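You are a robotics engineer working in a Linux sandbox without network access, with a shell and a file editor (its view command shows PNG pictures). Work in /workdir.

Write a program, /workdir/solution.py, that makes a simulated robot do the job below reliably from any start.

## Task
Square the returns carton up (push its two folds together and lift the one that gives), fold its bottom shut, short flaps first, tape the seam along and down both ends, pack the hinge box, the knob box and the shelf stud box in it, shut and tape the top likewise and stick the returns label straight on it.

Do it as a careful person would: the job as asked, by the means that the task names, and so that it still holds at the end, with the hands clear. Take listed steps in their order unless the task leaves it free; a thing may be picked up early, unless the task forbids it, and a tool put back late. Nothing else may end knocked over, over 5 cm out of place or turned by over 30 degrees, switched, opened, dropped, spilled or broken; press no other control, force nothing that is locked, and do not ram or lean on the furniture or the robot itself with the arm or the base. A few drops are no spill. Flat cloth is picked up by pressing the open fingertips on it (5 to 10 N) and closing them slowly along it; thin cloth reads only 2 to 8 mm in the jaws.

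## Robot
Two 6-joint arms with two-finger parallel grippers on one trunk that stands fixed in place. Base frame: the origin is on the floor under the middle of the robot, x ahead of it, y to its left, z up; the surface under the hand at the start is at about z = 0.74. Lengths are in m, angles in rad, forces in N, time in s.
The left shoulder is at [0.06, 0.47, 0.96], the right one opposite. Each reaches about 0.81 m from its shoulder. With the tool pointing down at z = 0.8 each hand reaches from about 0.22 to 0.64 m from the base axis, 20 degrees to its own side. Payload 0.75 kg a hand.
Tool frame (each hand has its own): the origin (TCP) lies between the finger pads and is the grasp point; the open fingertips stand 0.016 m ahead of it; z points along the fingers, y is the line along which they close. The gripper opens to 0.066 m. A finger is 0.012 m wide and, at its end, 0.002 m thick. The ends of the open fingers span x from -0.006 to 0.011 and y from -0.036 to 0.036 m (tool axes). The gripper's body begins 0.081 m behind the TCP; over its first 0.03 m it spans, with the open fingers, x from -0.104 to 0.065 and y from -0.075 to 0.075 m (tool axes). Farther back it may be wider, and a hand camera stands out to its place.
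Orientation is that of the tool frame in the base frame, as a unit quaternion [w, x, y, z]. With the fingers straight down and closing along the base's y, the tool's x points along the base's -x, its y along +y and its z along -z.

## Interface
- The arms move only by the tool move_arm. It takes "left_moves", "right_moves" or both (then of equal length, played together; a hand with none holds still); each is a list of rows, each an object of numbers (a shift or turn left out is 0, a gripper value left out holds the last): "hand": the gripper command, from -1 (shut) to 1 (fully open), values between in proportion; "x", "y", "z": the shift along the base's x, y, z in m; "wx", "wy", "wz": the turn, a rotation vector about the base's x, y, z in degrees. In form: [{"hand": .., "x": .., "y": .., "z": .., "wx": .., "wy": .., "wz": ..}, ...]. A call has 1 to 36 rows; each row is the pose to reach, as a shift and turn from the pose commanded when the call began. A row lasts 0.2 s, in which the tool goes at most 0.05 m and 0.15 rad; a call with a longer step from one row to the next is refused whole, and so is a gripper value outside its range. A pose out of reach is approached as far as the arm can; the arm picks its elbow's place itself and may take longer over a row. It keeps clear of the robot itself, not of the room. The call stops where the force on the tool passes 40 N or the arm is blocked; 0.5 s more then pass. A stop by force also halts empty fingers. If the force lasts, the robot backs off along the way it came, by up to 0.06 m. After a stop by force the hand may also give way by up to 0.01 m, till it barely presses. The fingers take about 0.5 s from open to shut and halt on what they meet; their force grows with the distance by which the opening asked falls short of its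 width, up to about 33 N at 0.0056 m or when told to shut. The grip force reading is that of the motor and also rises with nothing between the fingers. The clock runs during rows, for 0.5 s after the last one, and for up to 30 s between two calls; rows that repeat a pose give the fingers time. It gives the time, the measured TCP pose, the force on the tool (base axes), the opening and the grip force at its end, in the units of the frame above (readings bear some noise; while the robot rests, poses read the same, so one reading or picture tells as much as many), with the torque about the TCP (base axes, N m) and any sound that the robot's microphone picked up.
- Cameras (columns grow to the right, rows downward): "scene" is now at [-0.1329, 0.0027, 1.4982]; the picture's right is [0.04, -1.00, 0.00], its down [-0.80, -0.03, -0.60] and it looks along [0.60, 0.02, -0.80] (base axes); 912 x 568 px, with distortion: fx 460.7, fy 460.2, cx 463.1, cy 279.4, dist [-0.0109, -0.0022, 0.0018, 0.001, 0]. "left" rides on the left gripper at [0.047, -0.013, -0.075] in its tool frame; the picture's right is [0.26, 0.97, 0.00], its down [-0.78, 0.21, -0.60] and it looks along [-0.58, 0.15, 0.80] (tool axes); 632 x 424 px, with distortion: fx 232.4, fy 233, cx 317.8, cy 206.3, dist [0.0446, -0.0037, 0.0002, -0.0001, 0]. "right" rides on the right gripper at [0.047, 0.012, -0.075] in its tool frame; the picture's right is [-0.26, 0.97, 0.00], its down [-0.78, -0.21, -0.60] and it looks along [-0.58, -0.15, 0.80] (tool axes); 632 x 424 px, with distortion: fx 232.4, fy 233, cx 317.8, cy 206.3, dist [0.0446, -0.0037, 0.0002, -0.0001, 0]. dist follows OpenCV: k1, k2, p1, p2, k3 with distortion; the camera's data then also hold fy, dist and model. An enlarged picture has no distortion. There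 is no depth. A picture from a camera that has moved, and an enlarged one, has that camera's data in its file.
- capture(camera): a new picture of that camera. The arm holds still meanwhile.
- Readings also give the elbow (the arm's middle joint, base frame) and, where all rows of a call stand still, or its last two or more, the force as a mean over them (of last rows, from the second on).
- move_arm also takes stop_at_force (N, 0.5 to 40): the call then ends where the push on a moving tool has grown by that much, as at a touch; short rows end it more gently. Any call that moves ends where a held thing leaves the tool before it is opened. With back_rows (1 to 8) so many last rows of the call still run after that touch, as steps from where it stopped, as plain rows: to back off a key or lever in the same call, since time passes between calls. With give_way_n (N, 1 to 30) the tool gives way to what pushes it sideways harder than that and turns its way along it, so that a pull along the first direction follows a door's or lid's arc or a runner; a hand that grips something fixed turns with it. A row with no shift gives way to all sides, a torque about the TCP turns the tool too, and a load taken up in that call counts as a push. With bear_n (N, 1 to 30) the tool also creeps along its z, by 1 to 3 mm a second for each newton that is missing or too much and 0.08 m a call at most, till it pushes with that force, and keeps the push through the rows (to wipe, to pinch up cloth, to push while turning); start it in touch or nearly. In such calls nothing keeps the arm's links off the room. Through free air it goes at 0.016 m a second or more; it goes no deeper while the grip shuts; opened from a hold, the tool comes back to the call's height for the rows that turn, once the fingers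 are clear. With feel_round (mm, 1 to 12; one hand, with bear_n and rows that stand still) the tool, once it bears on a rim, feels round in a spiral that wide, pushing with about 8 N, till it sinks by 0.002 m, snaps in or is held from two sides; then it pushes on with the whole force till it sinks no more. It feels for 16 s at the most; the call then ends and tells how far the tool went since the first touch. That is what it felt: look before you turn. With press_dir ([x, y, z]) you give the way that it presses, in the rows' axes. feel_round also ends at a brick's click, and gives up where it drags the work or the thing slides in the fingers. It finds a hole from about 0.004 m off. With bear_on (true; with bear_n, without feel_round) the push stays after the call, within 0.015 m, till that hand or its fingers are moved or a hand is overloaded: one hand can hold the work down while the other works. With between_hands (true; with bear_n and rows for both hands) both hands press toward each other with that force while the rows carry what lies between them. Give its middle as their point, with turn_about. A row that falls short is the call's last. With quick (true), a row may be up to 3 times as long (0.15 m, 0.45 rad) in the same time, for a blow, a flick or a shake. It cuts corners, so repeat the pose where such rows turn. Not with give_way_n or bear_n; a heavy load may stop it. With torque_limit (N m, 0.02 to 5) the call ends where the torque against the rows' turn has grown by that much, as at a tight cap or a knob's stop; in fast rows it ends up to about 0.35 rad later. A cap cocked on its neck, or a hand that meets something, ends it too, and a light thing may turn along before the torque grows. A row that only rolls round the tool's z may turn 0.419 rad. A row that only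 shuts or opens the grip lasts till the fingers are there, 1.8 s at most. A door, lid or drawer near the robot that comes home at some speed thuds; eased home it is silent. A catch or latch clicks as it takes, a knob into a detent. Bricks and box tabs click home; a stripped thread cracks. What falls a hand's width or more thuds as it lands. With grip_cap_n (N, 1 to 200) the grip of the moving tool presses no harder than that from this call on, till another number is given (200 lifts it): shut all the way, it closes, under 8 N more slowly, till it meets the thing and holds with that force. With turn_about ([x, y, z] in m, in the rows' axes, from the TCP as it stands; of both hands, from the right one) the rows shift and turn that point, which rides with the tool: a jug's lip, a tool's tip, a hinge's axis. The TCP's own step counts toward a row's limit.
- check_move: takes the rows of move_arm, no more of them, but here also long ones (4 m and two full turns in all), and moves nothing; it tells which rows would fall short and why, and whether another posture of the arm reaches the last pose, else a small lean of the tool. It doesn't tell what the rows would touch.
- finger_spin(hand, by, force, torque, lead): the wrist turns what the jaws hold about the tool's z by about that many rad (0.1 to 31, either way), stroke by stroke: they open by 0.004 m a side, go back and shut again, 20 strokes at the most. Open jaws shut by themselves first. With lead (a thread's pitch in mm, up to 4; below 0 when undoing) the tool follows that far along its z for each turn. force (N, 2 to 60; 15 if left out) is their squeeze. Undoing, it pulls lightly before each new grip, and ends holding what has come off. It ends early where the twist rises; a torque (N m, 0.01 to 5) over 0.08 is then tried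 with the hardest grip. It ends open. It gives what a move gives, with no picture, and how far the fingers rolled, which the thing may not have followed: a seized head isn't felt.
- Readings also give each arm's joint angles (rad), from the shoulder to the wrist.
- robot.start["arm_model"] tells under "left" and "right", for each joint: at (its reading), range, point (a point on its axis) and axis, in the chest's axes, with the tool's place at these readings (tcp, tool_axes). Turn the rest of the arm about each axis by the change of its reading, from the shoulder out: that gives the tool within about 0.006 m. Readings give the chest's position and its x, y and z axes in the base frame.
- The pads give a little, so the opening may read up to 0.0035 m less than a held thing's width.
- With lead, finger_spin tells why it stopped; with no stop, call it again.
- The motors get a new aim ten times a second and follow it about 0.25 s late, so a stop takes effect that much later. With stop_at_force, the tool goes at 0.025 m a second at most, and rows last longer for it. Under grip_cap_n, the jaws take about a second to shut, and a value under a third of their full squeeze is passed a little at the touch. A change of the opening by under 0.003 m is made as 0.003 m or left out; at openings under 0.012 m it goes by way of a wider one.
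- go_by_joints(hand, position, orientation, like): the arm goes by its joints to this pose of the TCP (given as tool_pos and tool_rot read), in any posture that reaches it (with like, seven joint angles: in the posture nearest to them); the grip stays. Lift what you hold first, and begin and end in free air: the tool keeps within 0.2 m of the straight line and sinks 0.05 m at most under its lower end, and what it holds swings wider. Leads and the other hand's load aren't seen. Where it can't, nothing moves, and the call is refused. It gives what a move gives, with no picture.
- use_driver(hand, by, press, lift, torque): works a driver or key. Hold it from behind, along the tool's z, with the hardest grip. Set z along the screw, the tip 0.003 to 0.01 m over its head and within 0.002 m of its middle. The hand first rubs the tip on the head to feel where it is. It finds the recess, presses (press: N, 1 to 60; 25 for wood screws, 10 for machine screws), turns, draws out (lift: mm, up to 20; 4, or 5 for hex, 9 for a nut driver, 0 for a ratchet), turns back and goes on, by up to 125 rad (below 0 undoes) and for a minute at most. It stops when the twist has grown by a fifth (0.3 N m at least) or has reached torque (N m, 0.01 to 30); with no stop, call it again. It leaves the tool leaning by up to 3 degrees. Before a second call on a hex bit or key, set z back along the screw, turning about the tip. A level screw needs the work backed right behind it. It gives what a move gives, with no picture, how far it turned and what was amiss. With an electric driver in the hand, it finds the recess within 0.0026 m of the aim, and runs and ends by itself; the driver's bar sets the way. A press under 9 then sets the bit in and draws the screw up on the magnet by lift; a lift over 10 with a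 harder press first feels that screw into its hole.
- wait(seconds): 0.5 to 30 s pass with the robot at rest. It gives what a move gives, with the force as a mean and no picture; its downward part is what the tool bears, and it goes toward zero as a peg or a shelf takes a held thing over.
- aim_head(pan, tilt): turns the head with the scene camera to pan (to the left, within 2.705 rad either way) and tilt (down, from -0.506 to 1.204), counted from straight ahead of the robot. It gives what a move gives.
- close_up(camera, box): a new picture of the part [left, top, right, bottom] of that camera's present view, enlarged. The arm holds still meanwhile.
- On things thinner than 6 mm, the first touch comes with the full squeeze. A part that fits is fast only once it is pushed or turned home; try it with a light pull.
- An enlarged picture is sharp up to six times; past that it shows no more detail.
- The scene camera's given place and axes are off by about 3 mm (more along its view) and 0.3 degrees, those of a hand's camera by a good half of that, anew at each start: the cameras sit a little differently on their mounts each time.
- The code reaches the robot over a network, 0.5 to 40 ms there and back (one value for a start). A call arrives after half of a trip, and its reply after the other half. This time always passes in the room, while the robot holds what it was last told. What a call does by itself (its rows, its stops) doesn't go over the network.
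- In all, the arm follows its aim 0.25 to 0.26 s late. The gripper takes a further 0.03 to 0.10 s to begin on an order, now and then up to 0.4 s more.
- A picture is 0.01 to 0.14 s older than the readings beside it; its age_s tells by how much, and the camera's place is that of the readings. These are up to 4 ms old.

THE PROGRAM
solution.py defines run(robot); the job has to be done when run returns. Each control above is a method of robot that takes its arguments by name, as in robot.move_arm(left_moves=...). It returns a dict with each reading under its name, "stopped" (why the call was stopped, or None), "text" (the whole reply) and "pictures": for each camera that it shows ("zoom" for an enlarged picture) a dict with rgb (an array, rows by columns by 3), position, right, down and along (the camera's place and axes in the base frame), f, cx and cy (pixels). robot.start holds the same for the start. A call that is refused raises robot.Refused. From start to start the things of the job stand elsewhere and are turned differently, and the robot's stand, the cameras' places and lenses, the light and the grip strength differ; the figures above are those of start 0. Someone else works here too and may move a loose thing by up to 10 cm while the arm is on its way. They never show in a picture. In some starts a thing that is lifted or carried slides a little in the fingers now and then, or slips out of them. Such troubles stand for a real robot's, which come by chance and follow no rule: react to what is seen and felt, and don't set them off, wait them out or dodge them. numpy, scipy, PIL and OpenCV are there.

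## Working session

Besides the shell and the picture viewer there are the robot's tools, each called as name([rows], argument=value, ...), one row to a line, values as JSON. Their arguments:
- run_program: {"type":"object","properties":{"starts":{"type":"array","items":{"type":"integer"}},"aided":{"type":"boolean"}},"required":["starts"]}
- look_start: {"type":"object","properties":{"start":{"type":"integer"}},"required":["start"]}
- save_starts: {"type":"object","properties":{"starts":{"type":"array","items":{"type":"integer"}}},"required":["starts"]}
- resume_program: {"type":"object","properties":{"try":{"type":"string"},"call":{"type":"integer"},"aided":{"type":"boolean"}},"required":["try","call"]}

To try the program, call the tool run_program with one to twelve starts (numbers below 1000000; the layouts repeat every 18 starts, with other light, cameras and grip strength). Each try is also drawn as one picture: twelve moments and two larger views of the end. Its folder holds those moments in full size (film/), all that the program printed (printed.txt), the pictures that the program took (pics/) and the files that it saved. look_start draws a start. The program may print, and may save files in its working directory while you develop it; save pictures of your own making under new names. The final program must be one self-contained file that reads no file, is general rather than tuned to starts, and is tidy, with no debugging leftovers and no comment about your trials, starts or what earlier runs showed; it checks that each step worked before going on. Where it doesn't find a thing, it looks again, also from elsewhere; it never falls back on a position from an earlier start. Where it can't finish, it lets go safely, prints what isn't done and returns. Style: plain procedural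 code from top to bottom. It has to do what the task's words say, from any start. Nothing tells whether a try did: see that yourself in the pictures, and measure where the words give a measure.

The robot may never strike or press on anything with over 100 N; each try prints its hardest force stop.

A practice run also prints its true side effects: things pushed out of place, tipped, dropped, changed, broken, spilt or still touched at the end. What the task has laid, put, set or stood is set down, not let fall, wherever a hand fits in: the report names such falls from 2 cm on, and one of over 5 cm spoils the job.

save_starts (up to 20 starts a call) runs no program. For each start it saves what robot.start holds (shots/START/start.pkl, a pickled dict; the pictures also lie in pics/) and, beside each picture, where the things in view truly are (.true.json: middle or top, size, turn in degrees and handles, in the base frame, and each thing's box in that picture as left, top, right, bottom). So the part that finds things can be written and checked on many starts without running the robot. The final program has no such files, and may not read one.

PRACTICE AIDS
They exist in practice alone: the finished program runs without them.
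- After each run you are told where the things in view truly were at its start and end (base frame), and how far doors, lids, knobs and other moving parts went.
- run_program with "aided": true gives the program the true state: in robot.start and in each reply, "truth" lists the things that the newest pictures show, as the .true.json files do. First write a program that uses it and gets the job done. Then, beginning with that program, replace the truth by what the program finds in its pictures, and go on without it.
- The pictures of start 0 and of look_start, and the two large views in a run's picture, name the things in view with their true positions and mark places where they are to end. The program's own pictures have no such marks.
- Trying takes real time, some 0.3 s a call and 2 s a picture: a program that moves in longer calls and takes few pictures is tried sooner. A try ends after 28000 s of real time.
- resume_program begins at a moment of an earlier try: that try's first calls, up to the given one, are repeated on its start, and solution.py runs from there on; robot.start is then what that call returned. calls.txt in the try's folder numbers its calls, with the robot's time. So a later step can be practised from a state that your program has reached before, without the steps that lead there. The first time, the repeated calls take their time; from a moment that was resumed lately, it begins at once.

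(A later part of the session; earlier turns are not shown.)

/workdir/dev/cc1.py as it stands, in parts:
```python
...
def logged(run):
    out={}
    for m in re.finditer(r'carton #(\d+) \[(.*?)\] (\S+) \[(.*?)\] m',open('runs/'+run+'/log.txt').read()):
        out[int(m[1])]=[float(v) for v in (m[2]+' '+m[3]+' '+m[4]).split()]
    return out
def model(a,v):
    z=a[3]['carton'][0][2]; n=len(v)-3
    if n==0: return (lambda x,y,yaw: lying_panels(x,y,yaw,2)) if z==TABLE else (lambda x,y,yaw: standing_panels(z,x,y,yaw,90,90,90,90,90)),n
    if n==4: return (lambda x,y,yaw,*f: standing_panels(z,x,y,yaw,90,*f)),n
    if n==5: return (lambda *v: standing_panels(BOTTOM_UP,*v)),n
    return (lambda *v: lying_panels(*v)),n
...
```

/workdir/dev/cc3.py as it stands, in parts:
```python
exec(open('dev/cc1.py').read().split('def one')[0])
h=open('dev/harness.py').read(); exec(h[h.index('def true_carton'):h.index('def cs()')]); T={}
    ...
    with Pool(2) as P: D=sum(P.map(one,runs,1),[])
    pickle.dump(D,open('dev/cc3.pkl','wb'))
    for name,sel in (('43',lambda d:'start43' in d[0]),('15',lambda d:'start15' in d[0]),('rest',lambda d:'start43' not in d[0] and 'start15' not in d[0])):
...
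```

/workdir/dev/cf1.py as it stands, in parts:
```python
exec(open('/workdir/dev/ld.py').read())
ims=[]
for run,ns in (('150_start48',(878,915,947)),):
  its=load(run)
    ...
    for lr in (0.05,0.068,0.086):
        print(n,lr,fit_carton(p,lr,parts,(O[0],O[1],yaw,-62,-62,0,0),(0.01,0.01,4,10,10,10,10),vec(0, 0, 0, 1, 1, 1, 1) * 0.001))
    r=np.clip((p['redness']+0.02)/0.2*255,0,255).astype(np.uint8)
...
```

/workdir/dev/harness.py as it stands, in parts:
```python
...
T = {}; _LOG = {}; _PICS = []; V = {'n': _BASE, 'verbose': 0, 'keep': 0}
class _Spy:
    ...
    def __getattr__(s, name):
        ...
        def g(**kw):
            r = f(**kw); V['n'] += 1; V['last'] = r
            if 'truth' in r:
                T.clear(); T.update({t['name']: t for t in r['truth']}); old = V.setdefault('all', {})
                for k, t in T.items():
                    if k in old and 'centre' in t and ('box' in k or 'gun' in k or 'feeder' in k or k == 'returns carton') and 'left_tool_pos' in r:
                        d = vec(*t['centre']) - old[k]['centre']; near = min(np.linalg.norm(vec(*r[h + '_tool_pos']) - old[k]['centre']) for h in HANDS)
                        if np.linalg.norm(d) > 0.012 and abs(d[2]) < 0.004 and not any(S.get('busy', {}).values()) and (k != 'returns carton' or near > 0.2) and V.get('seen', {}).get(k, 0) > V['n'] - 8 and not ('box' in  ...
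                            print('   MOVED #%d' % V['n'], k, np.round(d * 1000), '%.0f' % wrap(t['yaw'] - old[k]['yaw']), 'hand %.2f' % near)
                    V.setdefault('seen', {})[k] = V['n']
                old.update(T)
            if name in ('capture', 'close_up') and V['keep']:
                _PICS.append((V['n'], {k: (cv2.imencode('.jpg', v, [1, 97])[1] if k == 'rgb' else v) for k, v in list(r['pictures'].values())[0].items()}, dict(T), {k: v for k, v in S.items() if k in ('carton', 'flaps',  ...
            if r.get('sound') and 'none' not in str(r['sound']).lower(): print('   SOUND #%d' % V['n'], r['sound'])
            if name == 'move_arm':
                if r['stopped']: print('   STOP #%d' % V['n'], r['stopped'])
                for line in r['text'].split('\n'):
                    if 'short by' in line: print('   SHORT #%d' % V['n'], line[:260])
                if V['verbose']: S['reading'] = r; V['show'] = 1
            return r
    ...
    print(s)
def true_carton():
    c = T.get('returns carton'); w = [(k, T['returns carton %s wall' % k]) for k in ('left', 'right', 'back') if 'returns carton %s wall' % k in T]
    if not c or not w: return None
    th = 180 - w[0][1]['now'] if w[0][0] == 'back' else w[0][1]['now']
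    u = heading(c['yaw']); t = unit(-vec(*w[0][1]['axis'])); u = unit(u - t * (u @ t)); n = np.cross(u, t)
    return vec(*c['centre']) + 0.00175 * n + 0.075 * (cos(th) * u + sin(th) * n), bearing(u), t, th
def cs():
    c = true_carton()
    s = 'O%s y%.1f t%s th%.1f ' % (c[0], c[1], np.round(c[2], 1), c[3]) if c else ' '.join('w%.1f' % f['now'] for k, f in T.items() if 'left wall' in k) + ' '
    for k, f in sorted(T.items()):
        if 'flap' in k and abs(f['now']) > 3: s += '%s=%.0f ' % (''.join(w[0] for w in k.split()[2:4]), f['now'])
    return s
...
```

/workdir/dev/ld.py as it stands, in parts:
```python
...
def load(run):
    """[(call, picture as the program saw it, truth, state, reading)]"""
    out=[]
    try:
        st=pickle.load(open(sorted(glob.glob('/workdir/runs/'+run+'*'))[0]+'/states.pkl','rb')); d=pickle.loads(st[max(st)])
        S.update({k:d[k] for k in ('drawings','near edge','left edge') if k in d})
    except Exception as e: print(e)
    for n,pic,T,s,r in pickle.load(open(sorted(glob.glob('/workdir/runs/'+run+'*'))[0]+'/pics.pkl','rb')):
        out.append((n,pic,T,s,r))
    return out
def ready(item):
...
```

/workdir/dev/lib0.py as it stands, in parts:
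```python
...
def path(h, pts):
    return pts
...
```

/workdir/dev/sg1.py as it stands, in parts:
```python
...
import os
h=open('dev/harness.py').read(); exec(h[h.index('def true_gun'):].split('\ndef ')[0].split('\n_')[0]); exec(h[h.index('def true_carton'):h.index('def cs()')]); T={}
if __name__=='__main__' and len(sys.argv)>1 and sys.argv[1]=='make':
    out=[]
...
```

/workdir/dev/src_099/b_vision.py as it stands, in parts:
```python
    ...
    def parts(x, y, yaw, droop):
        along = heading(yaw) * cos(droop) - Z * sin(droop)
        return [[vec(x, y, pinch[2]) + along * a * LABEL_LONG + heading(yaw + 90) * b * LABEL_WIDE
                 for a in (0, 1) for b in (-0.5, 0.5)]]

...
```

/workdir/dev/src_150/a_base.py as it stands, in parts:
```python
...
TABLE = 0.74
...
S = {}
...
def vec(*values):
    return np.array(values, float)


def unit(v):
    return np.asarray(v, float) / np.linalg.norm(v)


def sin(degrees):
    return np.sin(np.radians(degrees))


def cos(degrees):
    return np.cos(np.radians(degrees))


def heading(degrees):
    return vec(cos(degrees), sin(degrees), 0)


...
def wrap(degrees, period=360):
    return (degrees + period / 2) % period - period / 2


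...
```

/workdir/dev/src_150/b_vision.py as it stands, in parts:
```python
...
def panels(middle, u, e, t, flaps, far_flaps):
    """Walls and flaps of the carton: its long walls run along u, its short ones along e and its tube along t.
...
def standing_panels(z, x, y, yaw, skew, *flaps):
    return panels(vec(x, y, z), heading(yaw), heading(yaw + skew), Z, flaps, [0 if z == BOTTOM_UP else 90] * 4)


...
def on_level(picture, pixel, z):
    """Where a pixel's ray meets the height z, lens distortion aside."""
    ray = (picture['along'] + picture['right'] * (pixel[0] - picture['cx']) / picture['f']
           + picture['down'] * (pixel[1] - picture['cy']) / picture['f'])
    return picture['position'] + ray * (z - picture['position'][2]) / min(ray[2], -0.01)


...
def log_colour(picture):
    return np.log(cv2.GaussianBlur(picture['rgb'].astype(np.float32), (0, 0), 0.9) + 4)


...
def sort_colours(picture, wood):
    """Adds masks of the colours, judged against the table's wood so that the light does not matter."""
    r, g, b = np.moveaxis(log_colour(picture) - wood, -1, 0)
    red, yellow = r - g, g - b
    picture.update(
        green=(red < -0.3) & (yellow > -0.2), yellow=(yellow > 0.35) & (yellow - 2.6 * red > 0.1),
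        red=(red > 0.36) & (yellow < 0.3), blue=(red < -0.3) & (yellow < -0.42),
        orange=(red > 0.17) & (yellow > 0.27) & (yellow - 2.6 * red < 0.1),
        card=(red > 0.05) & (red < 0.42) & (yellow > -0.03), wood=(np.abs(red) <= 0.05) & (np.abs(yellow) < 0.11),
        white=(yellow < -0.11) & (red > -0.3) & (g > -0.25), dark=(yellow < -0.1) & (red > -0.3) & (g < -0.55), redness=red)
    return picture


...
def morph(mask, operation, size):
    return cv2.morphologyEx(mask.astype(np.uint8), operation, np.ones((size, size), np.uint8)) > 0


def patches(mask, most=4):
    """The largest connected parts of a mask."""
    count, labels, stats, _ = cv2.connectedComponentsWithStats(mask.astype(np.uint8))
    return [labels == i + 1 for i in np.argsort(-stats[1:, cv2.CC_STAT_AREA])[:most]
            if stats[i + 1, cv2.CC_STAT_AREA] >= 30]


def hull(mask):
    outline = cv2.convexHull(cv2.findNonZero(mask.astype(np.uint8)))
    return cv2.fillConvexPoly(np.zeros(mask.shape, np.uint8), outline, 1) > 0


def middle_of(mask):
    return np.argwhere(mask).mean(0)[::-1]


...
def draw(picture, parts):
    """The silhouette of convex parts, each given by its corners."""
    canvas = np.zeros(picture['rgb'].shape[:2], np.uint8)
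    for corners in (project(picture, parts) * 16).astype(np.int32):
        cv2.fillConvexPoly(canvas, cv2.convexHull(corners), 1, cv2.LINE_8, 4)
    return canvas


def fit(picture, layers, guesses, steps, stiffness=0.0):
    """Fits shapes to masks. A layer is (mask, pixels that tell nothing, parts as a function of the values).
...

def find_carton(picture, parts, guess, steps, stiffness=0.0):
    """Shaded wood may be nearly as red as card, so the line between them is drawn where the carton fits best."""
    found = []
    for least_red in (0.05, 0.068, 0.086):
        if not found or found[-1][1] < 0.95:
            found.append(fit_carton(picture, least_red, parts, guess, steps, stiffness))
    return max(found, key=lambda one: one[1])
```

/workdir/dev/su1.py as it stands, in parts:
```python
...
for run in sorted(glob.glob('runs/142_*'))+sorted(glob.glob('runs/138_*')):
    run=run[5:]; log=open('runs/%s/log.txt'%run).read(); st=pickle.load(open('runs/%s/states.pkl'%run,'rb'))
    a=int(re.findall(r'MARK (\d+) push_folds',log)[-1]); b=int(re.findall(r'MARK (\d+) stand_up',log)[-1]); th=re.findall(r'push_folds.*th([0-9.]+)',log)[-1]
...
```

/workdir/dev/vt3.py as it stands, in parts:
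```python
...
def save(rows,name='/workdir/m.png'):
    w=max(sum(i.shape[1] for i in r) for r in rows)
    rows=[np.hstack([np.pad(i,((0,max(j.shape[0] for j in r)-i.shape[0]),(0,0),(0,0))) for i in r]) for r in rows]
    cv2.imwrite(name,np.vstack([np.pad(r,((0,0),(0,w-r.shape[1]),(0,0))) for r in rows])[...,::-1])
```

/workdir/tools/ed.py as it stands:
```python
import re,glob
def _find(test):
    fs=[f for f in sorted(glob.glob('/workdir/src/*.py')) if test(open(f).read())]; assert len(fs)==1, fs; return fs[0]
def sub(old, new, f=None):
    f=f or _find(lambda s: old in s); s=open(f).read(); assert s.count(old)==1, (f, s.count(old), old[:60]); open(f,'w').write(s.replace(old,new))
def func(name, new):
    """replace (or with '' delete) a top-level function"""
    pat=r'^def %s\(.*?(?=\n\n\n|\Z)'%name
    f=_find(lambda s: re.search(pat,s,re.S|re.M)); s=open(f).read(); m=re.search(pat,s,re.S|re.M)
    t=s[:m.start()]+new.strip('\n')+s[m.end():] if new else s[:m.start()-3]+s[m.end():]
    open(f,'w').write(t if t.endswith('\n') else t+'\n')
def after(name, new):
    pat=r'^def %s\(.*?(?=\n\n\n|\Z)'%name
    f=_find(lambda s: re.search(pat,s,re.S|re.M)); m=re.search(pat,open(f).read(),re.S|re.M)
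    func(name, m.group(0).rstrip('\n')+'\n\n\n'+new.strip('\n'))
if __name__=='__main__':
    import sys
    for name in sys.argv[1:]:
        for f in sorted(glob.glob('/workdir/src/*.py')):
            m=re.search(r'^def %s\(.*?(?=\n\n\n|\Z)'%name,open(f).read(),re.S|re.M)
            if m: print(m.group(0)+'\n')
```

```bash
cd /workdir && cat > dev/cf2.py <<'P'
exec(open('/workdir/dev/ld.py').read())
import os
h=open('dev/harness.py').read(); exec(h[h.index('def true_carton'):h.index('def cs()')]); T={}
def cases(run):
    """pictures in which see_carton ran on a standing or lying carton, with the true panels"""
    log=open('runs/%s/log.txt'%run).read(); ns={int(m.group(1)) for m in re.finditer(r'carton #(\d+) ',log)}
    ang={}; out=[]
    for it in load(run):
        for k,v in it[2].items():
            if 'flap' in k: ang[k]=v['now']
        if it[0] not in ns or 'dist' in it[1]: continue
        T.clear(); T.update(it[2]); c=true_carton()
        if not c: continue
        O,yaw,t,th=c; u=heading(T['returns carton']['yaw']); u=unit(u-t*(u@t)); n=np.cross(u,t); e=cos(th)*u+sin(th)*n
        fl=lambda end:[ang.get('returns carton %s %s flap'%(w,end),0) for w in ('front','back','left','right')]
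        out.append((it,c,panels(O,u,e,t,fl('top'),fl('bottom'))))
    return out
if __name__=='__main__':
    tiles=[]
    for run in sys.argv[1:]:
        C=cases(run); im=np.zeros((240,300,3),np.float32)
        for it,c,P in C[::max(len(C)//14,1)]:
            p=ready(it); L=log_colour(p); m=draw(p,P)>0
            d=L-S['scene wood']; red=d[...,0]-d[...,1]; yel=d[...,1]-d[...,2]
            ok=(yel>-0.11)&(yel<0.27)&(red>-0.1)&(red<0.25)
            tab=draw(p,[np.array([(x,y,TABLE) for x in (S['near edge']+0.02,0.6) for y in (-0.6,0.3)])])>0
            for ch,sel in ((2,morph(m,cv2.MORPH_ERODE,9)&ok),(1,~morph(m,cv2.MORPH_DILATE,11)&ok&tab&(draw(p,S['drawings'])==0))):
                x=np.clip((d[...,1][sel]+1.6)/2*300,0,299).astype(int); y=np.clip((0.2-(red if os.environ.get('Y')!='1' else yel)[sel])/0.3*240,0,239).astype(int)
                np.add.at(im[...,ch],(y,x),1)
        im=(np.clip(np.log1p(im)/6,0,1)*255).astype(np.uint8)
        for r in (0,0.05,0.1): cv2.line(im,(0,int((0.2-r)/0.3*240)),(299,int((0.2-r)/0.3*240)),(120,60,60),1)
        for g in (0,-0.5,-1): cv2.line(im,(int((g+1.6)/2*300),0),(int((g+1.6)/2*300),239),(120,60,60),1)
        cv2.putText(im,run+' '+str(np.exp(S['scene wood']).astype(int)),(2,232),0,0.45,(255,255,255),1); tiles.append(im)
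    while len(tiles)%6: tiles.append(tiles[0]*0)
    cv2.imwrite('m.png',np.vstack([np.hstack(tiles[i:i+6]) for i in range(0,len(tiles),6)]))
P
time python3 dev/cf2.py $(cd runs; ls -d 150_start* 147_start*)
```

```text
real	0m10.972s
user	0m8.650s
sys	0m1.003s
```

View /workdir/m.png

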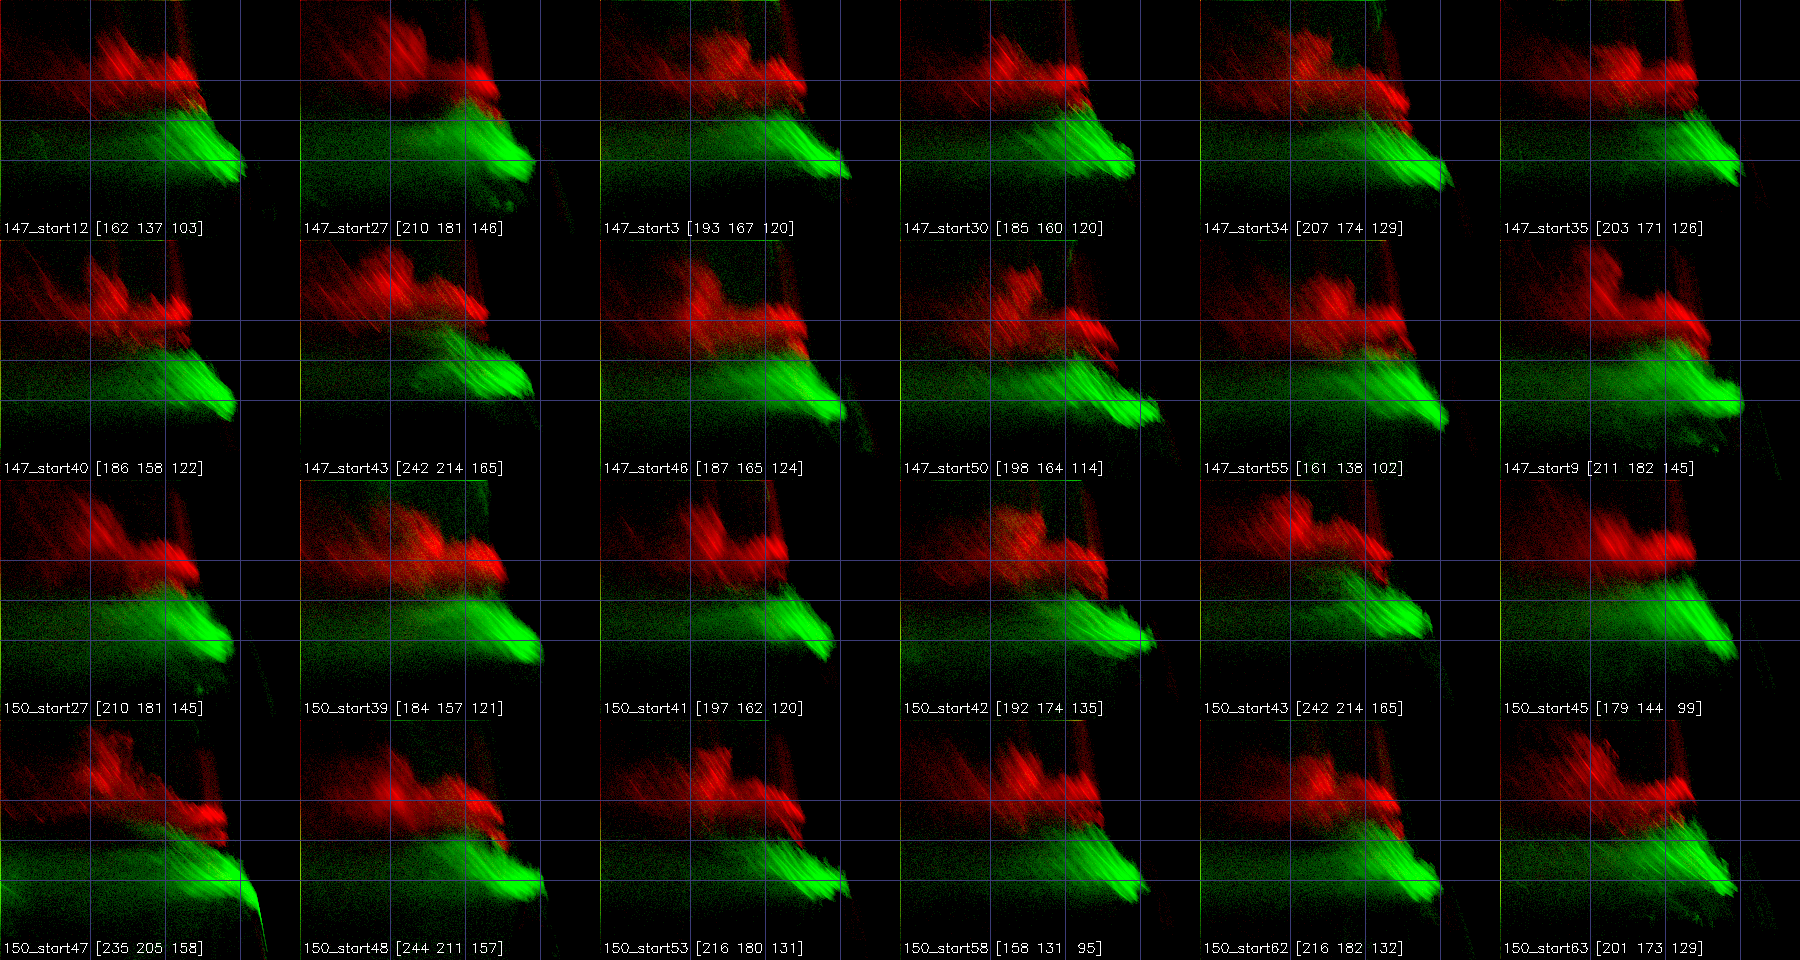

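```bash
cd /workdir && cat > dev/cf3.py <<'P'
exec(open('dev/cf2.py').read().split("if __name__")[0])
rng=np.random.default_rng(0); D=[]
runs=[os.path.basename(r) for r in sorted(glob.glob('runs/138*')+glob.glob('runs/142*')+glob.glob('runs/147*')+glob.glob('runs/150*')) if os.path.exists(r+'/pics.pkl')]
for ri,run in enumerate(runs):
    C=cases(run)
    for it,c,P in C[::max(len(C)//25,1)]:
        p=ready(it); d=log_colour(p)-S['scene wood']; m=draw(p,P)>0
        red=d[...,0]-d[...,1]; yel=d[...,1]-d[...,2]; g=d[...,1]
        ok=(yel>-0.11)&(yel<0.27)&(red>-0.05)&(red<0.17)&(g>-1.4)
        tab=draw(p,[np.array([(x,y,TABLE) for x in (S['near edge']+0.02,0.7) for y in (-0.6,0.3)])])>0
        for lab,sel in ((1,morph(m,cv2.MORPH_ERODE,9)&ok&~morph(m,cv2.MORPH_ERODE,41)),(0,~morph(m,cv2.MORPH_DILATE,11)&morph(m,cv2.MORPH_DILATE,45)&ok&tab&(draw(p,S['drawings'])==0))):
            A=np.stack([red[sel],yel[sel],g[sel],0*g[sel]+S['scene wood'][1],0*g[sel]+lab,0*g[sel]+ri],1); D.append(A[rng.random(len(A))<0.05])
D=np.vstack(D); np.save('dev/cf3.npy',D); print(D.shape)
P
python3 dev/cf3.py; cat > dev/cf4.py <<'P'
import numpy as np
from scipy.optimize import minimize
D=np.load('dev/cf3.npy'); red,yel,g,w,lab,ri=D.T; s=2*lab-1
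def rep(name,score):
    e=(score*s<0); print(name,'err %.2f%% card %.2f wood %.2f'%(100*e.mean(),100*e[lab==1].mean(),100*e[lab==0].mean()),'worst runs',np.sort([round(100*e[ri==r].mean(),1) for r in np.unique(ri)])[-6:])
for t in (0.05,0.06,0.068): rep('red>%g'%t,red-t)
for name,F in (('y',[yel]),('g',[np.clip(g+.5,0,1)]),('g,y',[np.clip(g+.5,0,1),yel]),('g,g2,y',[np.clip(g+.5,0,1),np.clip(g+.5,-1,0),yel]),('g,g2,y,w',[np.clip(g+.5,0,1),np.clip(g+.5,-1,0),yel,w-5.1])):
    F=np.array([np.ones_like(red)]+F)
    f=lambda k:np.mean(1/(1+np.exp(np.clip((red+k@F)*s/0.006,-30,30))))
    k=minimize(f,np.r_[-0.06,np.zeros(len(F)-1)],method='BFGS').x; rep(name+str(k.round(3)),red+k@F)
P
python3 dev/cf4.py
```

```text
(984355, 6)
red>0.05 err 1.38% card 0.94 wood 1.88 worst runs [2.2 2.2 2.4 3.  5.1 5.2]
red>0.06 err 1.39% card 2.09 wood 0.60 worst runs [2.6 2.8 3.2 3.3 3.5 4.5]
red>0.068 err 2.06% card 3.63 wood 0.29 worst runs [3.8 4.2 4.3 5.4 5.8 6.2]
y[-0.071  0.317] err 1.34% card 1.73 wood 0.90 worst runs [2.6 2.7 2.8 3.2 3.6 3.8]
g[-0.061  0.027] err 1.12% card 1.54 wood 0.66 worst runs [2.1 2.4 2.5 2.8 3.  3.5]
g,y[-0.073  0.027  0.291] err 1.23% card 1.63 wood 0.78 worst runs [2.4 2.5 2.6 2.8 3.1 3.3]
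g,g2,y[-0.08   0.054 -0.04   0.315] err 1.14% card 1.45 wood 0.80 worst runs [2.3 2.4 2.5 2.6 2.6 2.8]
g,g2,y,w[-0.082  0.055 -0.043  0.376 -0.022] err 1.16% card 1.53 wood 0.75 worst runs [1.8 2.  2.1 2.3 2.6 3.6]
```

```bash
cd /workdir && cat dev/cc1.py | head -20; cat > dev/cf5.py <<'P'
exec(open('dev/cc1.py').read().split('def one')[0])
h=open('dev/harness.py').read(); exec(h[h.index('def true_carton'):h.index('def cs()')]); T={}
def band(picture, lo, hi, parts, guess, steps, stiffness):
    g=log_colour(picture)[...,1]-S['scene wood'][1]; red=picture['redness']+0.04*np.clip(g+0.5,0,0.3)
    card = patches(morph(picture['card'] & (red>hi) & (draw(picture, S['drawings']) == 0), cv2.MORPH_OPEN, 3), 6)
    near = morph(draw(picture, parts(*guess)), cv2.MORPH_DILATE, 9)
    card = [mask for i, mask in enumerate(card) if i == 0 or near[mask].mean() > 0.7]
    if not card: return vec(*guess), 0
    card = np.any(card, axis=0)
    shift = on_level(picture, middle_of(card), 0.83) - on_level(picture, middle_of(near), 0.83) if near.any() else 0 * X
    layers = [(card, ~((picture['wood']|picture['card'])&(red<lo) | picture['white'] & ~hull(card)), parts)]
    turned = lambda yaws: [(guess[0] + shift[0] * k, guess[1] + shift[1] * k, guess[2] + yaw, *guess[3:]) for yaw in yaws for k in (0.5, 1)]
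    found = fit(picture, layers, [guess] + turned((0, -15, 15)), steps, stiffness)
    if found[1] < 0.93:
        other = fit(picture, layers, turned((-30, 30, -45, 45, -60, 60, -75, 75, 90)), steps, stiffness)
        return other if other[1] > found[1] + 0.02 else found
    return found
VAR={'now':find_carton,'.05-.07':lambda p,*a:band(p,0.05,0.07,*a),'.05-.078':lambda p,*a:band(p,0.05,0.078,*a),'.058-.066':lambda p,*a:band(p,0.058,0.066,*a)}
HARD=('150_start48','147_start43','138_start15','147_start27','147_start9','150_start62')
def one(run):
    L=load(run); fits=logged(run); out=[]
    its=[a for a in L if a[0] in fits and 'dist' not in a[1]]
    for a in its[::(2 if run in HARD else 12)]:
        v=fits[a[0]]; parts,n=model(a,v); T.clear(); T.update(a[2]); c=true_carton()
        if n not in (0,4) or a[3]['carton'][0][2]==TABLE or not c or (n==0)!=(min(a[3]['flaps'])>=90): continue
        p=ready(a); O,yaw=S['carton']; lo,sh=S['flaps']; row=[]
        for f in VAR.values():
            w,m=f(p,parts,(O[0],O[1],yaw)+((lo,lo,sh,sh) if n else ()),(0.01,0.01,4)+(10,)*n,vec(0,0,0,1,1,1,1)*0.001 if n else 0.0)
            row.append((m,(w[0]-c[0][0])*1000,(w[1]-c[0][1])*1000,wrap(w[2]-c[1],180)))
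        out.append((run,a[0],n,row))
    return out
if __name__=='__main__':
    runs=[os.path.basename(r) for r in sorted(glob.glob('runs/138*')+glob.glob('runs/142*')+glob.glob('runs/147*')+glob.glob('runs/150*')) if os.path.exists(r+'/pics.pkl')]
    with Pool(2) as P: D=sum(P.map(one,runs,1),[])
    pickle.dump(D,open('dev/cc3.pkl','wb'))
    for name,sel in [(h,lambda d,h=h:d[0]==h) for h in HARD]+[('rest',lambda d:d[0] not in HARD)]:
        A=np.array([d[3] for d in D if sel(d)]); print(name,len(A))
        for i,v in enumerate(VAR): print('  %10s'%v,'match',np.percentile(A[:,i,0],[0,10,50]),'pos',np.percentile(np.hypot(A[:,i,1],A[:,i,2]),[50,90,100]).round(1),'yaw',np.percentile(abs(A[:,i,3]),[50,90,100]).round(1))
P
time OMP_NUM_THREADS=1 python3 dev/cf5.py
```

```text
exec(open('dev/ld.py').read())
import os
from multiprocessing import Pool
def logged(run):
    out={}
    for m in re.finditer(r'carton #(\d+) \[(.*?)\] (\S+) \[(.*?)\] m',open('runs/'+run+'/log.txt').read()):
        out[int(m[1])]=[float(v) for v in (m[2]+' '+m[3]+' '+m[4]).split()]
    return out
def model(a,v):
    z=a[3]['carton'][0][2]; n=len(v)-3
    if n==0: return (lambda x,y,yaw: lying_panels(x,y,yaw,2)) if z==TABLE else (lambda x,y,yaw: standing_panels(z,x,y,yaw,90,90,90,90,90)),n
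    if n==4: return (lambda x,y,yaw,*f: standing_panels(z,x,y,yaw,90,*f)),n
    if n==5: return (lambda *v: standing_panels(BOTTOM_UP,*v)),n
    return (lambda *v: lying_panels(*v)),n
def one(run):
    try: L=load(run)
    except Exception as e: return run,None
    C=[];W=[];keep=[]
    fits=logged(run)
    for a in L:
150_start48 26
         now match [0.819 0.885 0.966] pos [ 3.6  5.  27.2] yaw [0.5 1.1 2.2]
     .05-.07 match [0.821 0.883 0.973] pos [ 2.9  4.9 12.1] yaw [0.6 1.  1.2]
    .05-.078 match [0.818 0.878 0.972] pos [ 2.9  4.9 13.3] yaw [0.7 1.3 1.4]
   .058-.066 match [0.813 0.864 0.966] pos [ 3.4  5.2 27.6] yaw [0.6 1.4 2.8]
147_start43 12
         now match [0.862 0.929 0.968] pos [8.2 9.3 9.7] yaw [0.8 1.2 1.3]
     .05-.07 match [0.769 0.85  0.98 ] pos [ 7.8  9.7 10.7] yaw [0.5 1.  1.2]
    .05-.078 match [0.79  0.957 0.986] pos [7.9 9.6 9.9] yaw [0.6 1.1 1.1]
   .058-.066 match [0.755 0.824 0.962] pos [ 8.1  9.8 10.1] yaw [0.6 1.1 1.6]
138_start15 25
         now match [0.892 0.909 0.971] pos [2.  3.7 4.3] yaw [0.7 2.1 2.6]
     .05-.07 match [0.896 0.92  0.984] pos [1.7 3.7 4.1] yaw [0.8 2.  2.7]
    .05-.078 match [0.897 0.92  0.983] pos [1.8 3.4 4. ] yaw [0.9 2.  2.9]
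   .058-.066 match [0.886 0.913 0.975] pos [1.7 3.9 4.1] yaw [0.9 2.  2.5]
147_start27 78
         now match [0.772 0.914 0.969] pos [ 1.5  2.7 54. ] yaw [0.3 0.9 1.7]
     .05-.07 match [0.782 0.922 0.98 ] pos [ 1.5  3.  56.2] yaw [0.4 1.  1.8]
    .05-.078 match [0.782 0.921 0.98 ] pos [ 1.4  3.  53. ] yaw [0.4 0.9 1.9]
   .058-.066 match [0.769 0.912 0.974] pos [1.4 3.  4.4] yaw [0.4 0.9 1.6]
147_start9 42
         now match [0.796 0.894 0.963] pos [ 1.6  3.4 46.9] yaw [0.4 1.  1.8]
     .05-.07 match [0.805 0.92  0.982] pos [ 2.   3.7 45.1] yaw [0.4 1.2 1.7]
    .05-.078 match [0.805 0.919 0.983] pos [ 1.7  3.6 47.4] yaw [0.5 1.2 1.9]
   .058-.066 match [0.777 0.911 0.978] pos [1.8 3.5 4.3] yaw [0.5 1.3 2. ]
150_start62 36
         now match [0.785 0.933 0.969] pos [6.1 7.7 8.9] yaw [0.3 1.  1.6]
     .05-.07 match [0.79  0.937 0.979] pos [6.1 7.5 8.5] yaw [0.3 1.  1.3]
    .05-.078 match [0.789 0.937 0.98 ] pos [6.  7.4 8.5] yaw [0.3 1.  1.6]
   .058-.066 match [0.782 0.929 0.974] pos [6.4 7.6 8.5] yaw [0.3 0.8 1.3]
rest 218
         now match [0.751 0.935 0.973] pos [ 2.7  7.1 85.1] yaw [ 0.4  1.1 12.7]
     .05-.07 match [0.76  0.937 0.98 ] pos [ 2.7  7.  85.6] yaw [ 0.5  1.2 12.4]
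    .05-.078 match [0.76  0.938 0.981] pos [ 2.8  7.2 83.9] yaw [ 0.6  1.3 12.7]
   .058-.066 match [0.757 0.929 0.975] pos [ 2.8  7.1 83.6] yaw [ 0.5  1.3 12. ]
real	1m54.407s
user	3m42.376s
sys	0m1.035s
```

```bash
cd /workdir && python3 - <<'P'
import pickle,numpy as np
np.set_printoptions(precision=2,suppress=True,linewidth=190)
D=pickle.load(open('dev/cc3.pkl','rb'))
for d in D:
    A=np.array(d[3])
    if np.hypot(A[:,1],A[:,2]).max()>11.5 or A[2,0]<0.84: print(d[:3],A[0],A[2])
P
```

```text
('142_start2', 635, 0) [0.8  0.88 0.41 0.91] [0.82 1.31 0.32 0.91]
('142_start34', 361, 4) [  0.83 -84.78   6.87 -12.72] [  0.87 -83.64   6.88 -12.74]
('147_start27', 1426, 0) [ 0.79 51.95  5.86 -0.03] [ 0.79 52.14  5.9  -0.22]
('147_start27', 1623, 0) [ 0.78 42.7   6.42 -0.67] [ 0.79 42.53  6.26 -1.13]
('147_start27', 1820, 0) [ 0.78 53.56  6.48 -0.59] [ 0.79 52.61  6.01 -1.03]
('147_start27', 2028, 0) [ 0.77 -1.81  0.96 -0.15] [ 0.8  46.84  6.77 -0.8 ]
('147_start27', 2235, 0) [ 0.78 -2.26  0.71 -0.2 ] [ 0.78 -2.49  0.41 -0.34]
('147_start3', 1094, 0) [ 0.81  9.06  1.12 -0.15] [0.82 9.83 1.51 0.08]
('147_start40', 1133, 0) [ 0.75 -0.53 -1.32 -0.25] [ 0.76 -0.23 -1.24 -0.16]
('147_start43', 518, 0) [ 0.86  9.29 -1.35 -0.03] [ 0.79  9.32 -3.24  0.54]
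('147_start46', 502, 0) [ 0.82  1.84  0.26 -0.57] [ 0.82  2.03  0.8  -0.56]
('147_start55', 410, 0) [ 0.8   1.41 -2.24 -1.16] [ 0.8   1.53 -1.64 -1.01]
('147_start55', 1194, 0) [ 0.81  1.73 -2.14  0.27] [ 0.81  1.08 -1.77  0.62]
('147_start9', 1475, 0) [ 0.8  46.43  6.94 -0.58] [ 0.8  46.98  6.34 -0.73]
('150_start48', 947, 4) [  0.93 -27.04  -2.68   1.54] [0.95 0.95 1.74 0.74]
('150_start48', 1015, 4) [ 0.93 17.29 -1.93  0.82] [  0.93 -12.91  -3.23   1.28]
('150_start48', 1224, 0) [ 0.82 -3.86 -2.06 -0.13] [ 0.82 -3.98 -2.1  -0.28]
('150_start62', 1263, 0) [ 0.78  7.34 -4.51  0.1 ] [ 0.79  7.28 -4.2   0.28]
('150_start63', 663, 0) [0.79 5.97 0.98 0.31] [ 0.8   6.01  0.82 -0.07]
```

```bash
cd /workdir && python3 - <<'P'
s=open('dev/cf5.py').read()
s=s.replace("def band(picture, lo, hi,","def band(picture, lo, hi, top,").replace("picture['card'] & (red>hi) &","picture['card'] & (red>hi) & ~morph(picture['redness']>top,cv2.MORPH_DILATE,3) &")
s=s[:s.index("VAR={")]+"VAR={'.05-.078 .2':lambda p,*a:band(p,0.05,0.078,.2,*a),'.05-.078 .17':lambda p,*a:band(p,0.05,0.078,.17,*a),'.046-.08 .2':lambda p,*a:band(p,0.046,0.08,.2,*a)}\n"+s[s.index("HARD="):]
open('dev/cf5.py','w').write(s)
P
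OMP_NUM_THREADS=1 python3 dev/cf5.py;  python3 - <<'P'
import pickle,numpy as np
np.set_printoptions(precision=2,suppress=True,linewidth=190)
D=pickle.load(open('dev/cc3.pkl','rb'))
for d in D:
    A=np.array(d[3])
    if np.hypot(A[:,1],A[:,2]).max()>11.5 or A[2,0]<0.86: print(d[:3],A[0],A[2])
P
```

```text
150_start48 26
  .05-.078 .2 match [0.877 0.919 0.968] pos [ 3.1  5.1 13.3] yaw [0.5 1.3 2.1]
  .05-.078 .17 match [0.877 0.919 0.967] pos [ 3.3  5.1 13.3] yaw [0.4 1.4 2.1]
  .046-.08 .2 match [0.886 0.925 0.97 ] pos [ 3.2  5.  12.1] yaw [0.5 1.4 2. ]
147_start43 12
  .05-.078 .2 match [0.955 0.96  0.986] pos [ 7.9  9.9 10. ] yaw [0.6 1.  1.4]
  .05-.078 .17 match [0.954 0.958 0.985] pos [ 8.8 10.  10.4] yaw [0.6 1.2 1.4]
  .046-.08 .2 match [0.96  0.965 0.988] pos [ 7.6  9.5 10.1] yaw [0.5 1.1 1.3]
138_start15 25
  .05-.078 .2 match [0.887 0.907 0.982] pos [2.2 5.5 7.8] yaw [0.8 2.1 2.8]
  .05-.078 .17 match [0.867 0.888 0.978] pos [2.7 8.  9.8] yaw [1.  2.2 2.9]
  .046-.08 .2 match [0.893 0.913 0.986] pos [2.5 5.5 7. ] yaw [0.8 2.2 3. ]
147_start27 78
  .05-.078 .2 match [0.894 0.954 0.979] pos [1.4 3.8 5.2] yaw [0.4 0.8 2. ]
  .05-.078 .17 match [0.885 0.954 0.979] pos [1.7 4.6 6.8] yaw [0.5 1.1 1.4]
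  .046-.08 .2 match [0.901 0.957 0.981] pos [1.4 3.7 5.4] yaw [0.4 0.8 1.8]
147_start9 42
  .05-.078 .2 match [0.893 0.923 0.982] pos [2.  3.6 4.4] yaw [0.4 1.5 1.9]
  .05-.078 .17 match [0.882 0.923 0.981] pos [3.2 6.  7.7] yaw [0.6 1.3 2.1]
  .046-.08 .2 match [0.899 0.927 0.984] pos [2.1 3.9 4.6] yaw [0.4 1.2 1.8]
150_start62 36
  .05-.078 .2 match [0.904 0.936 0.982] pos [6.2 7.6 8.5] yaw [0.3 1.1 1.5]
  .05-.078 .17 match [0.904 0.936 0.982] pos [6.2 7.6 8.8] yaw [0.3 1.1 1.5]
  .046-.08 .2 match [0.911 0.941 0.984] pos [6.2 7.6 8.3] yaw [0.4 1.1 1.6]
rest 218
  .05-.078 .2 match [0.871 0.937 0.981] pos [ 2.8  7.5 83.8] yaw [ 0.5  1.2 13.1]
  .05-.078 .17 match [0.87  0.937 0.98 ] pos [ 3.1  7.8 82.2] yaw [ 0.5  1.3 12.7]
  .046-.08 .2 match [0.878 0.943 0.983] pos [ 2.9  7.7 79.8] yaw [ 0.5  1.2 14.5]
('142_start34', 361, 4) [  0.87 -83.56   6.62 -13.09] [  0.88 -79.49   7.58 -14.51]
('150_start48', 1015, 4) [  0.93 -12.91  -3.23   1.28] [  0.94 -11.93  -1.94   0.61]
```

```bash
cd /workdir && grep -n "redness" src/*.py | cut -c1-150; PYTHONPATH=tools python3 - <<'P'
from ed import *
func('fit_carton','')
func('find_carton','''def find_carton(picture, parts, guess, steps, stiffness=0.0):
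    """Fits the carton to the card in view; the first values are x, y and yaw. A yaw far off the guess has to fit better.

    Shaded wood may be as red as glaring card, so shades between the two tell nothing; nor does tape.
    """
    red = picture['redness']
    card = picture['card'] & (red > 0.08) & ~morph(red > 0.215, cv2.MORPH_DILATE, 3) & (draw(picture, S['drawings']) == 0)
    near = morph(draw(picture, parts(*guess)), cv2.MORPH_DILATE, 9)
    card = [mask for i, mask in enumerate(patches(morph(card, cv2.MORPH_OPEN, 3), 6)) if i == 0 or near[mask].mean() > 0.7]
    if not card:
        return vec(*guess), 0
    card = np.any(card, axis=0)
    shift = on_level(picture, middle_of(card), 0.83) - on_level(picture, middle_of(near), 0.83) if near.any() else 0 * X
    layers = [(card, ~((picture['wood'] | picture['card']) & (red < 0.048) | picture['white'] & ~hull(card)), parts)]
    turned = lambda yaws: [(guess[0] + shift[0] * k, guess[1] + shift[1] * k, guess[2] + yaw, *guess[3:])
                           for yaw in yaws for k in (0.5, 1)]
    found = fit(picture, layers, [guess] + turned((0, -15, 15)), steps, stiffness)
    if found[1] < 0.94:
        other = fit(picture, layers, turned((-30, 30, -45, 45, -60, 60, -75, 75, 90)), steps, stiffness)
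        return other if other[1] > found[1] + 0.02 else found
    return found
''')
sub("& (g < -0.55), redness=red)","& (g < -0.55),\n        redness=red + 0.04 * np.clip(g + 0.5, 0, 0.3))")
P
python3 tools/ed.py patches; cat dev/fr2.py dev/su1.py
```

```text
src/b_vision.py:115:        white=(yellow < -0.11) & (red > -0.3) & (g > -0.25), dark=(yellow < -0.1) & (red > -0.3) & (g < -0.55), redness=red)
src/b_vision.py:403:    shade = picture['card'] & (picture['redness'] < least_red)
def patches(mask, most=4):
    """The largest connected parts of a mask."""
    count, labels, stats, _ = cv2.connectedComponentsWithStats(mask.astype(np.uint8))
    return [labels == i + 1 for i in np.argsort(-stats[1:, cv2.CC_STAT_AREA])[:most]
            if stats[i + 1, cv2.CC_STAT_AREA] >= 30]

peek()
def drag(name,top,lean,roll=0,g=-1):
    c=vec(*T[name]["centre"]); hand="left" if "box" in name else "right"
    if hand=="right": c=c-Y*0.05
    way=unit((c-shoulder(hand))*FLAT); R=leaning(way,lean)
    if roll: R=turn(way,roll)@R
    pose=tip_at(at_height(c,top),R,g,TIP_EDGE if lean>5 else TIP)
    travel(**{hand:shifted(pose,Z*0.025)}); ok=press([hand],0.01); f=force(hand)[2]
    by=Y*0.04*V.setdefault("s",1); V["s"]*=-1
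    p0=measured(hand)[0]; nudge([hand],by,speed=0.04); p1=measured(hand)[0]
    c1=vec(*T[name]["centre"])-(Y*0.05 if hand=="right" else 0)
    print(name,"lean",lean,"roll",roll,"g",g,ok,"F%.0f hand %.0f thing %.0f"%(f,(p1-p0)[1]*1000,(c1-c)[1]*1000))
    nudge([hand],Z*0.04)
for lean in (0,12,20,35,50): drag("returns carton",0.748,lean)
drag("returns carton",0.748,0,25); drag("returns carton",0.748,0,25,1)
stand_clear(["right"])
for lean in (10,25,40): drag("hinge box",0.778,lean)
import sys
sys.path.insert(0,'dev')
from ld import *
for run in sorted(glob.glob('runs/142_*'))+sorted(glob.glob('runs/138_*')):
    run=run[5:]; log=open('runs/%s/log.txt'%run).read(); st=pickle.load(open('runs/%s/states.pkl'%run,'rb'))
    a=int(re.findall(r'MARK (\d+) push_folds',log)[-1]); b=int(re.findall(r'MARK (\d+) stand_up',log)[-1]); th=re.findall(r'push_folds.*th([0-9.]+)',log)[-1]
    I=pickle.load(open('runs/%s/pics.pkl'%run,'rb')); S.update(pickle.loads(st[a])); F,yaw=S['carton']; O=pickle.loads(st[b])['carton'][0]
    v=find_carton(ready([i for i in I if i[0]>a][0]),lying_tube,(F[0],F[1],yaw,45),(.01,.01,4,10),vec(0,0,0,0.03))[0]
    p=ready([i for i in I if i[0]>b][0]); steps=(.01,.01,4,8)
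    print(run[9:],'%.0f/%s'%(v[3],th),'%.2f<%.2f'%(find_carton(p,lying_tube,v,steps)[1],find_carton(p,lambda *w: standing_panels(BOTTOM_UP,*w,0,0,0,0),(O[0],O[1],-90,v[3]),steps)[1]),end=' | ')
```

```bash
cd /workdir && cat dev/fr1.py; (OMP_NUM_THREADS=1 python3 dev/su1.py > /tmp/su1.txt 2>&1 &) ; cat > dev/fr3.py <<'P'
exec(open('/workdir/dev/ld.py').read())
for run in sorted(glob.glob('runs/1[3-5]*_start*')):
    run=run[5:]
    try: log=open('runs/%s/log.txt'%run).read(); I=pickle.load(open('runs/%s/pics.pkl'%run,'rb')); load(run)
    except Exception: continue
    for m in re.finditer(r'carton #(\d+) [^\n]*\n +raised flap (\w+)([^\n]*)',log):
        it=[i for i in I if i[0]==int(m[1])+1]
        if not it: continue
        p=ready(it[0]); O,yaw=S['carton']
        shut,*sp=[find_carton(p,lambda x, y, yaw: standing_panels(O[2], x, y, yaw, 90, *flaps, 90, 90),(O[0], O[1], yaw), (0.01, 0.01, 4))[1] for flaps in ((90, 90), (40, 90), (90, 40), (15, 90), (90, 15))]
        print(run,m[1],m[2],'%.3f %.3f'%(shut,max(sp)-shut),m[3][-50:] if max(sp)-shut>0 or m[2]=='True' else '')
P
OMP_NUM_THREADS=1 python3 dev/fr3.py | sort -k5 -n | awk '{n++; a[n]=$0} END{print n; for(i=n-12;i<=n;i++)print a[i]}'; cat /tmp/su1.txt
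```

```text
def side(hand,O,yaw,gap,down,xup,g):
    n=heading(yaw+90)*-SIDE[hand]; z=n*cos(down)-Z*sin(down); R=axes(z,Z if xup else -Z)
    spot=vec(0.002 if down==0 else (0.008 if xup else -0.005),0,0.016)
    return tip_at(O-n*(HALF_WIDE+gap),R,g,spot)
def rel():
    c=true_carton(); tips=[measured(h)[0]+measured(h)[1]@TIP for h in HANDS]; up=-c[2]
    return "z%.0f tilt%.2f L%.0f R%.0f F%.0f,%.0f |"%((c[0][2]-0.866)*1000,up[1],(tips[0]-c[0])@up*1000,(tips[1]-c[0])@up*1000,force("left")[1],force("right")[1])
def test(L,R,lap=0.016):
    c=true_carton(); O,yaw=at_height(c[0],BOTTOM_UP),wrap(c[1],180); note_carton(O,yaw,S["carton shape"])
    pair=lambda O,gap:[side("left",O,yaw,gap,*L),side("right",O,yaw,gap,*R)]
    s="%s %s %.3f: "%(L,R,lap)
    try: travel(*pair(O,0.03))
    except RuntimeError as e: print(s,e); return
    move_both([pair(O,-lap)],speed=0.04); s+=rel()
    move_both([pair(O+Z*0.03,-lap)],speed=0.05); s+=rel()
    move_both([pair(O+Z*0.055,-lap)],speed=0.05); s+=rel()
    move_both([pair(O,-lap),pair(O,0.03)],speed=0.05); print(s)
peek()
D=(28,0,-1)
test(D,(15,1,1)); test(D,(25,1,1)); test(D,(25,1,1),0.026); test(D,(0,0,1)); test(D,(12,0,1)); test(D,(18,0,1),0.026)
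test((0,0,-1),(25,0,1)); test((12,0,-1),(25,0,1)); test((28,1,-1),(25,0,1)); test((0,0,1),(25,0,1)); test(D,(35,1,1)); test(D,(25,1,-1))
89
150_start58 370 False 0.952 -0.003 
135_start12 1078 False 0.941 -0.002 
138_start4 296 False 0.955 -0.002 
138_start5 283 False 0.956 -0.002 
147_start43 432 False 0.953 -0.002 
150_start43 398 False 0.955 -0.002 
150_start63 1199 False 0.896 -0.002 
135_start12 458 False 0.953 -0.001 
142_start30 501 False 0.932 -0.001 
147_start12 455 False 0.947 -0.001 
147_start30 487 False 0.919 -0.001 
150_start43 1203 False 0.967 -0.001 
150_start48 458 False 0.915 -0.001 
2 45/43.4 0.87<0.98 | 27 47/44.1 0.81<0.99 | 3 47/45.6 0.89<0.97 | 30 47/48.8 0.81<0.99 | 32 46/44.6 0.86<0.98 | 34 49/45.1 0.95<0.93 | 35 44/43.4 0.83<0.98 | 36 46/43.8 0.82<0.99 | 37 45/43.4 0.76<0.96 | 8 47/45.8 0.72<0.99 | 10 45/43.8 0.87<0.98 | 11 47/44.5 0.74<0.98 | 13 47/47.6 0.75<0.98 | 15 48/44.8 0.89<0.99 | 2 46/43.2 0.87<0.97 | 4 46/44.7 0.85<0.99 | 5 46/44.9 0.88<0.98 | 6 46/43.3 0.88<0.98 | 7 47/45.6 0.89<0.99 | 8 47/47.5 0.83<0.99 | 
```

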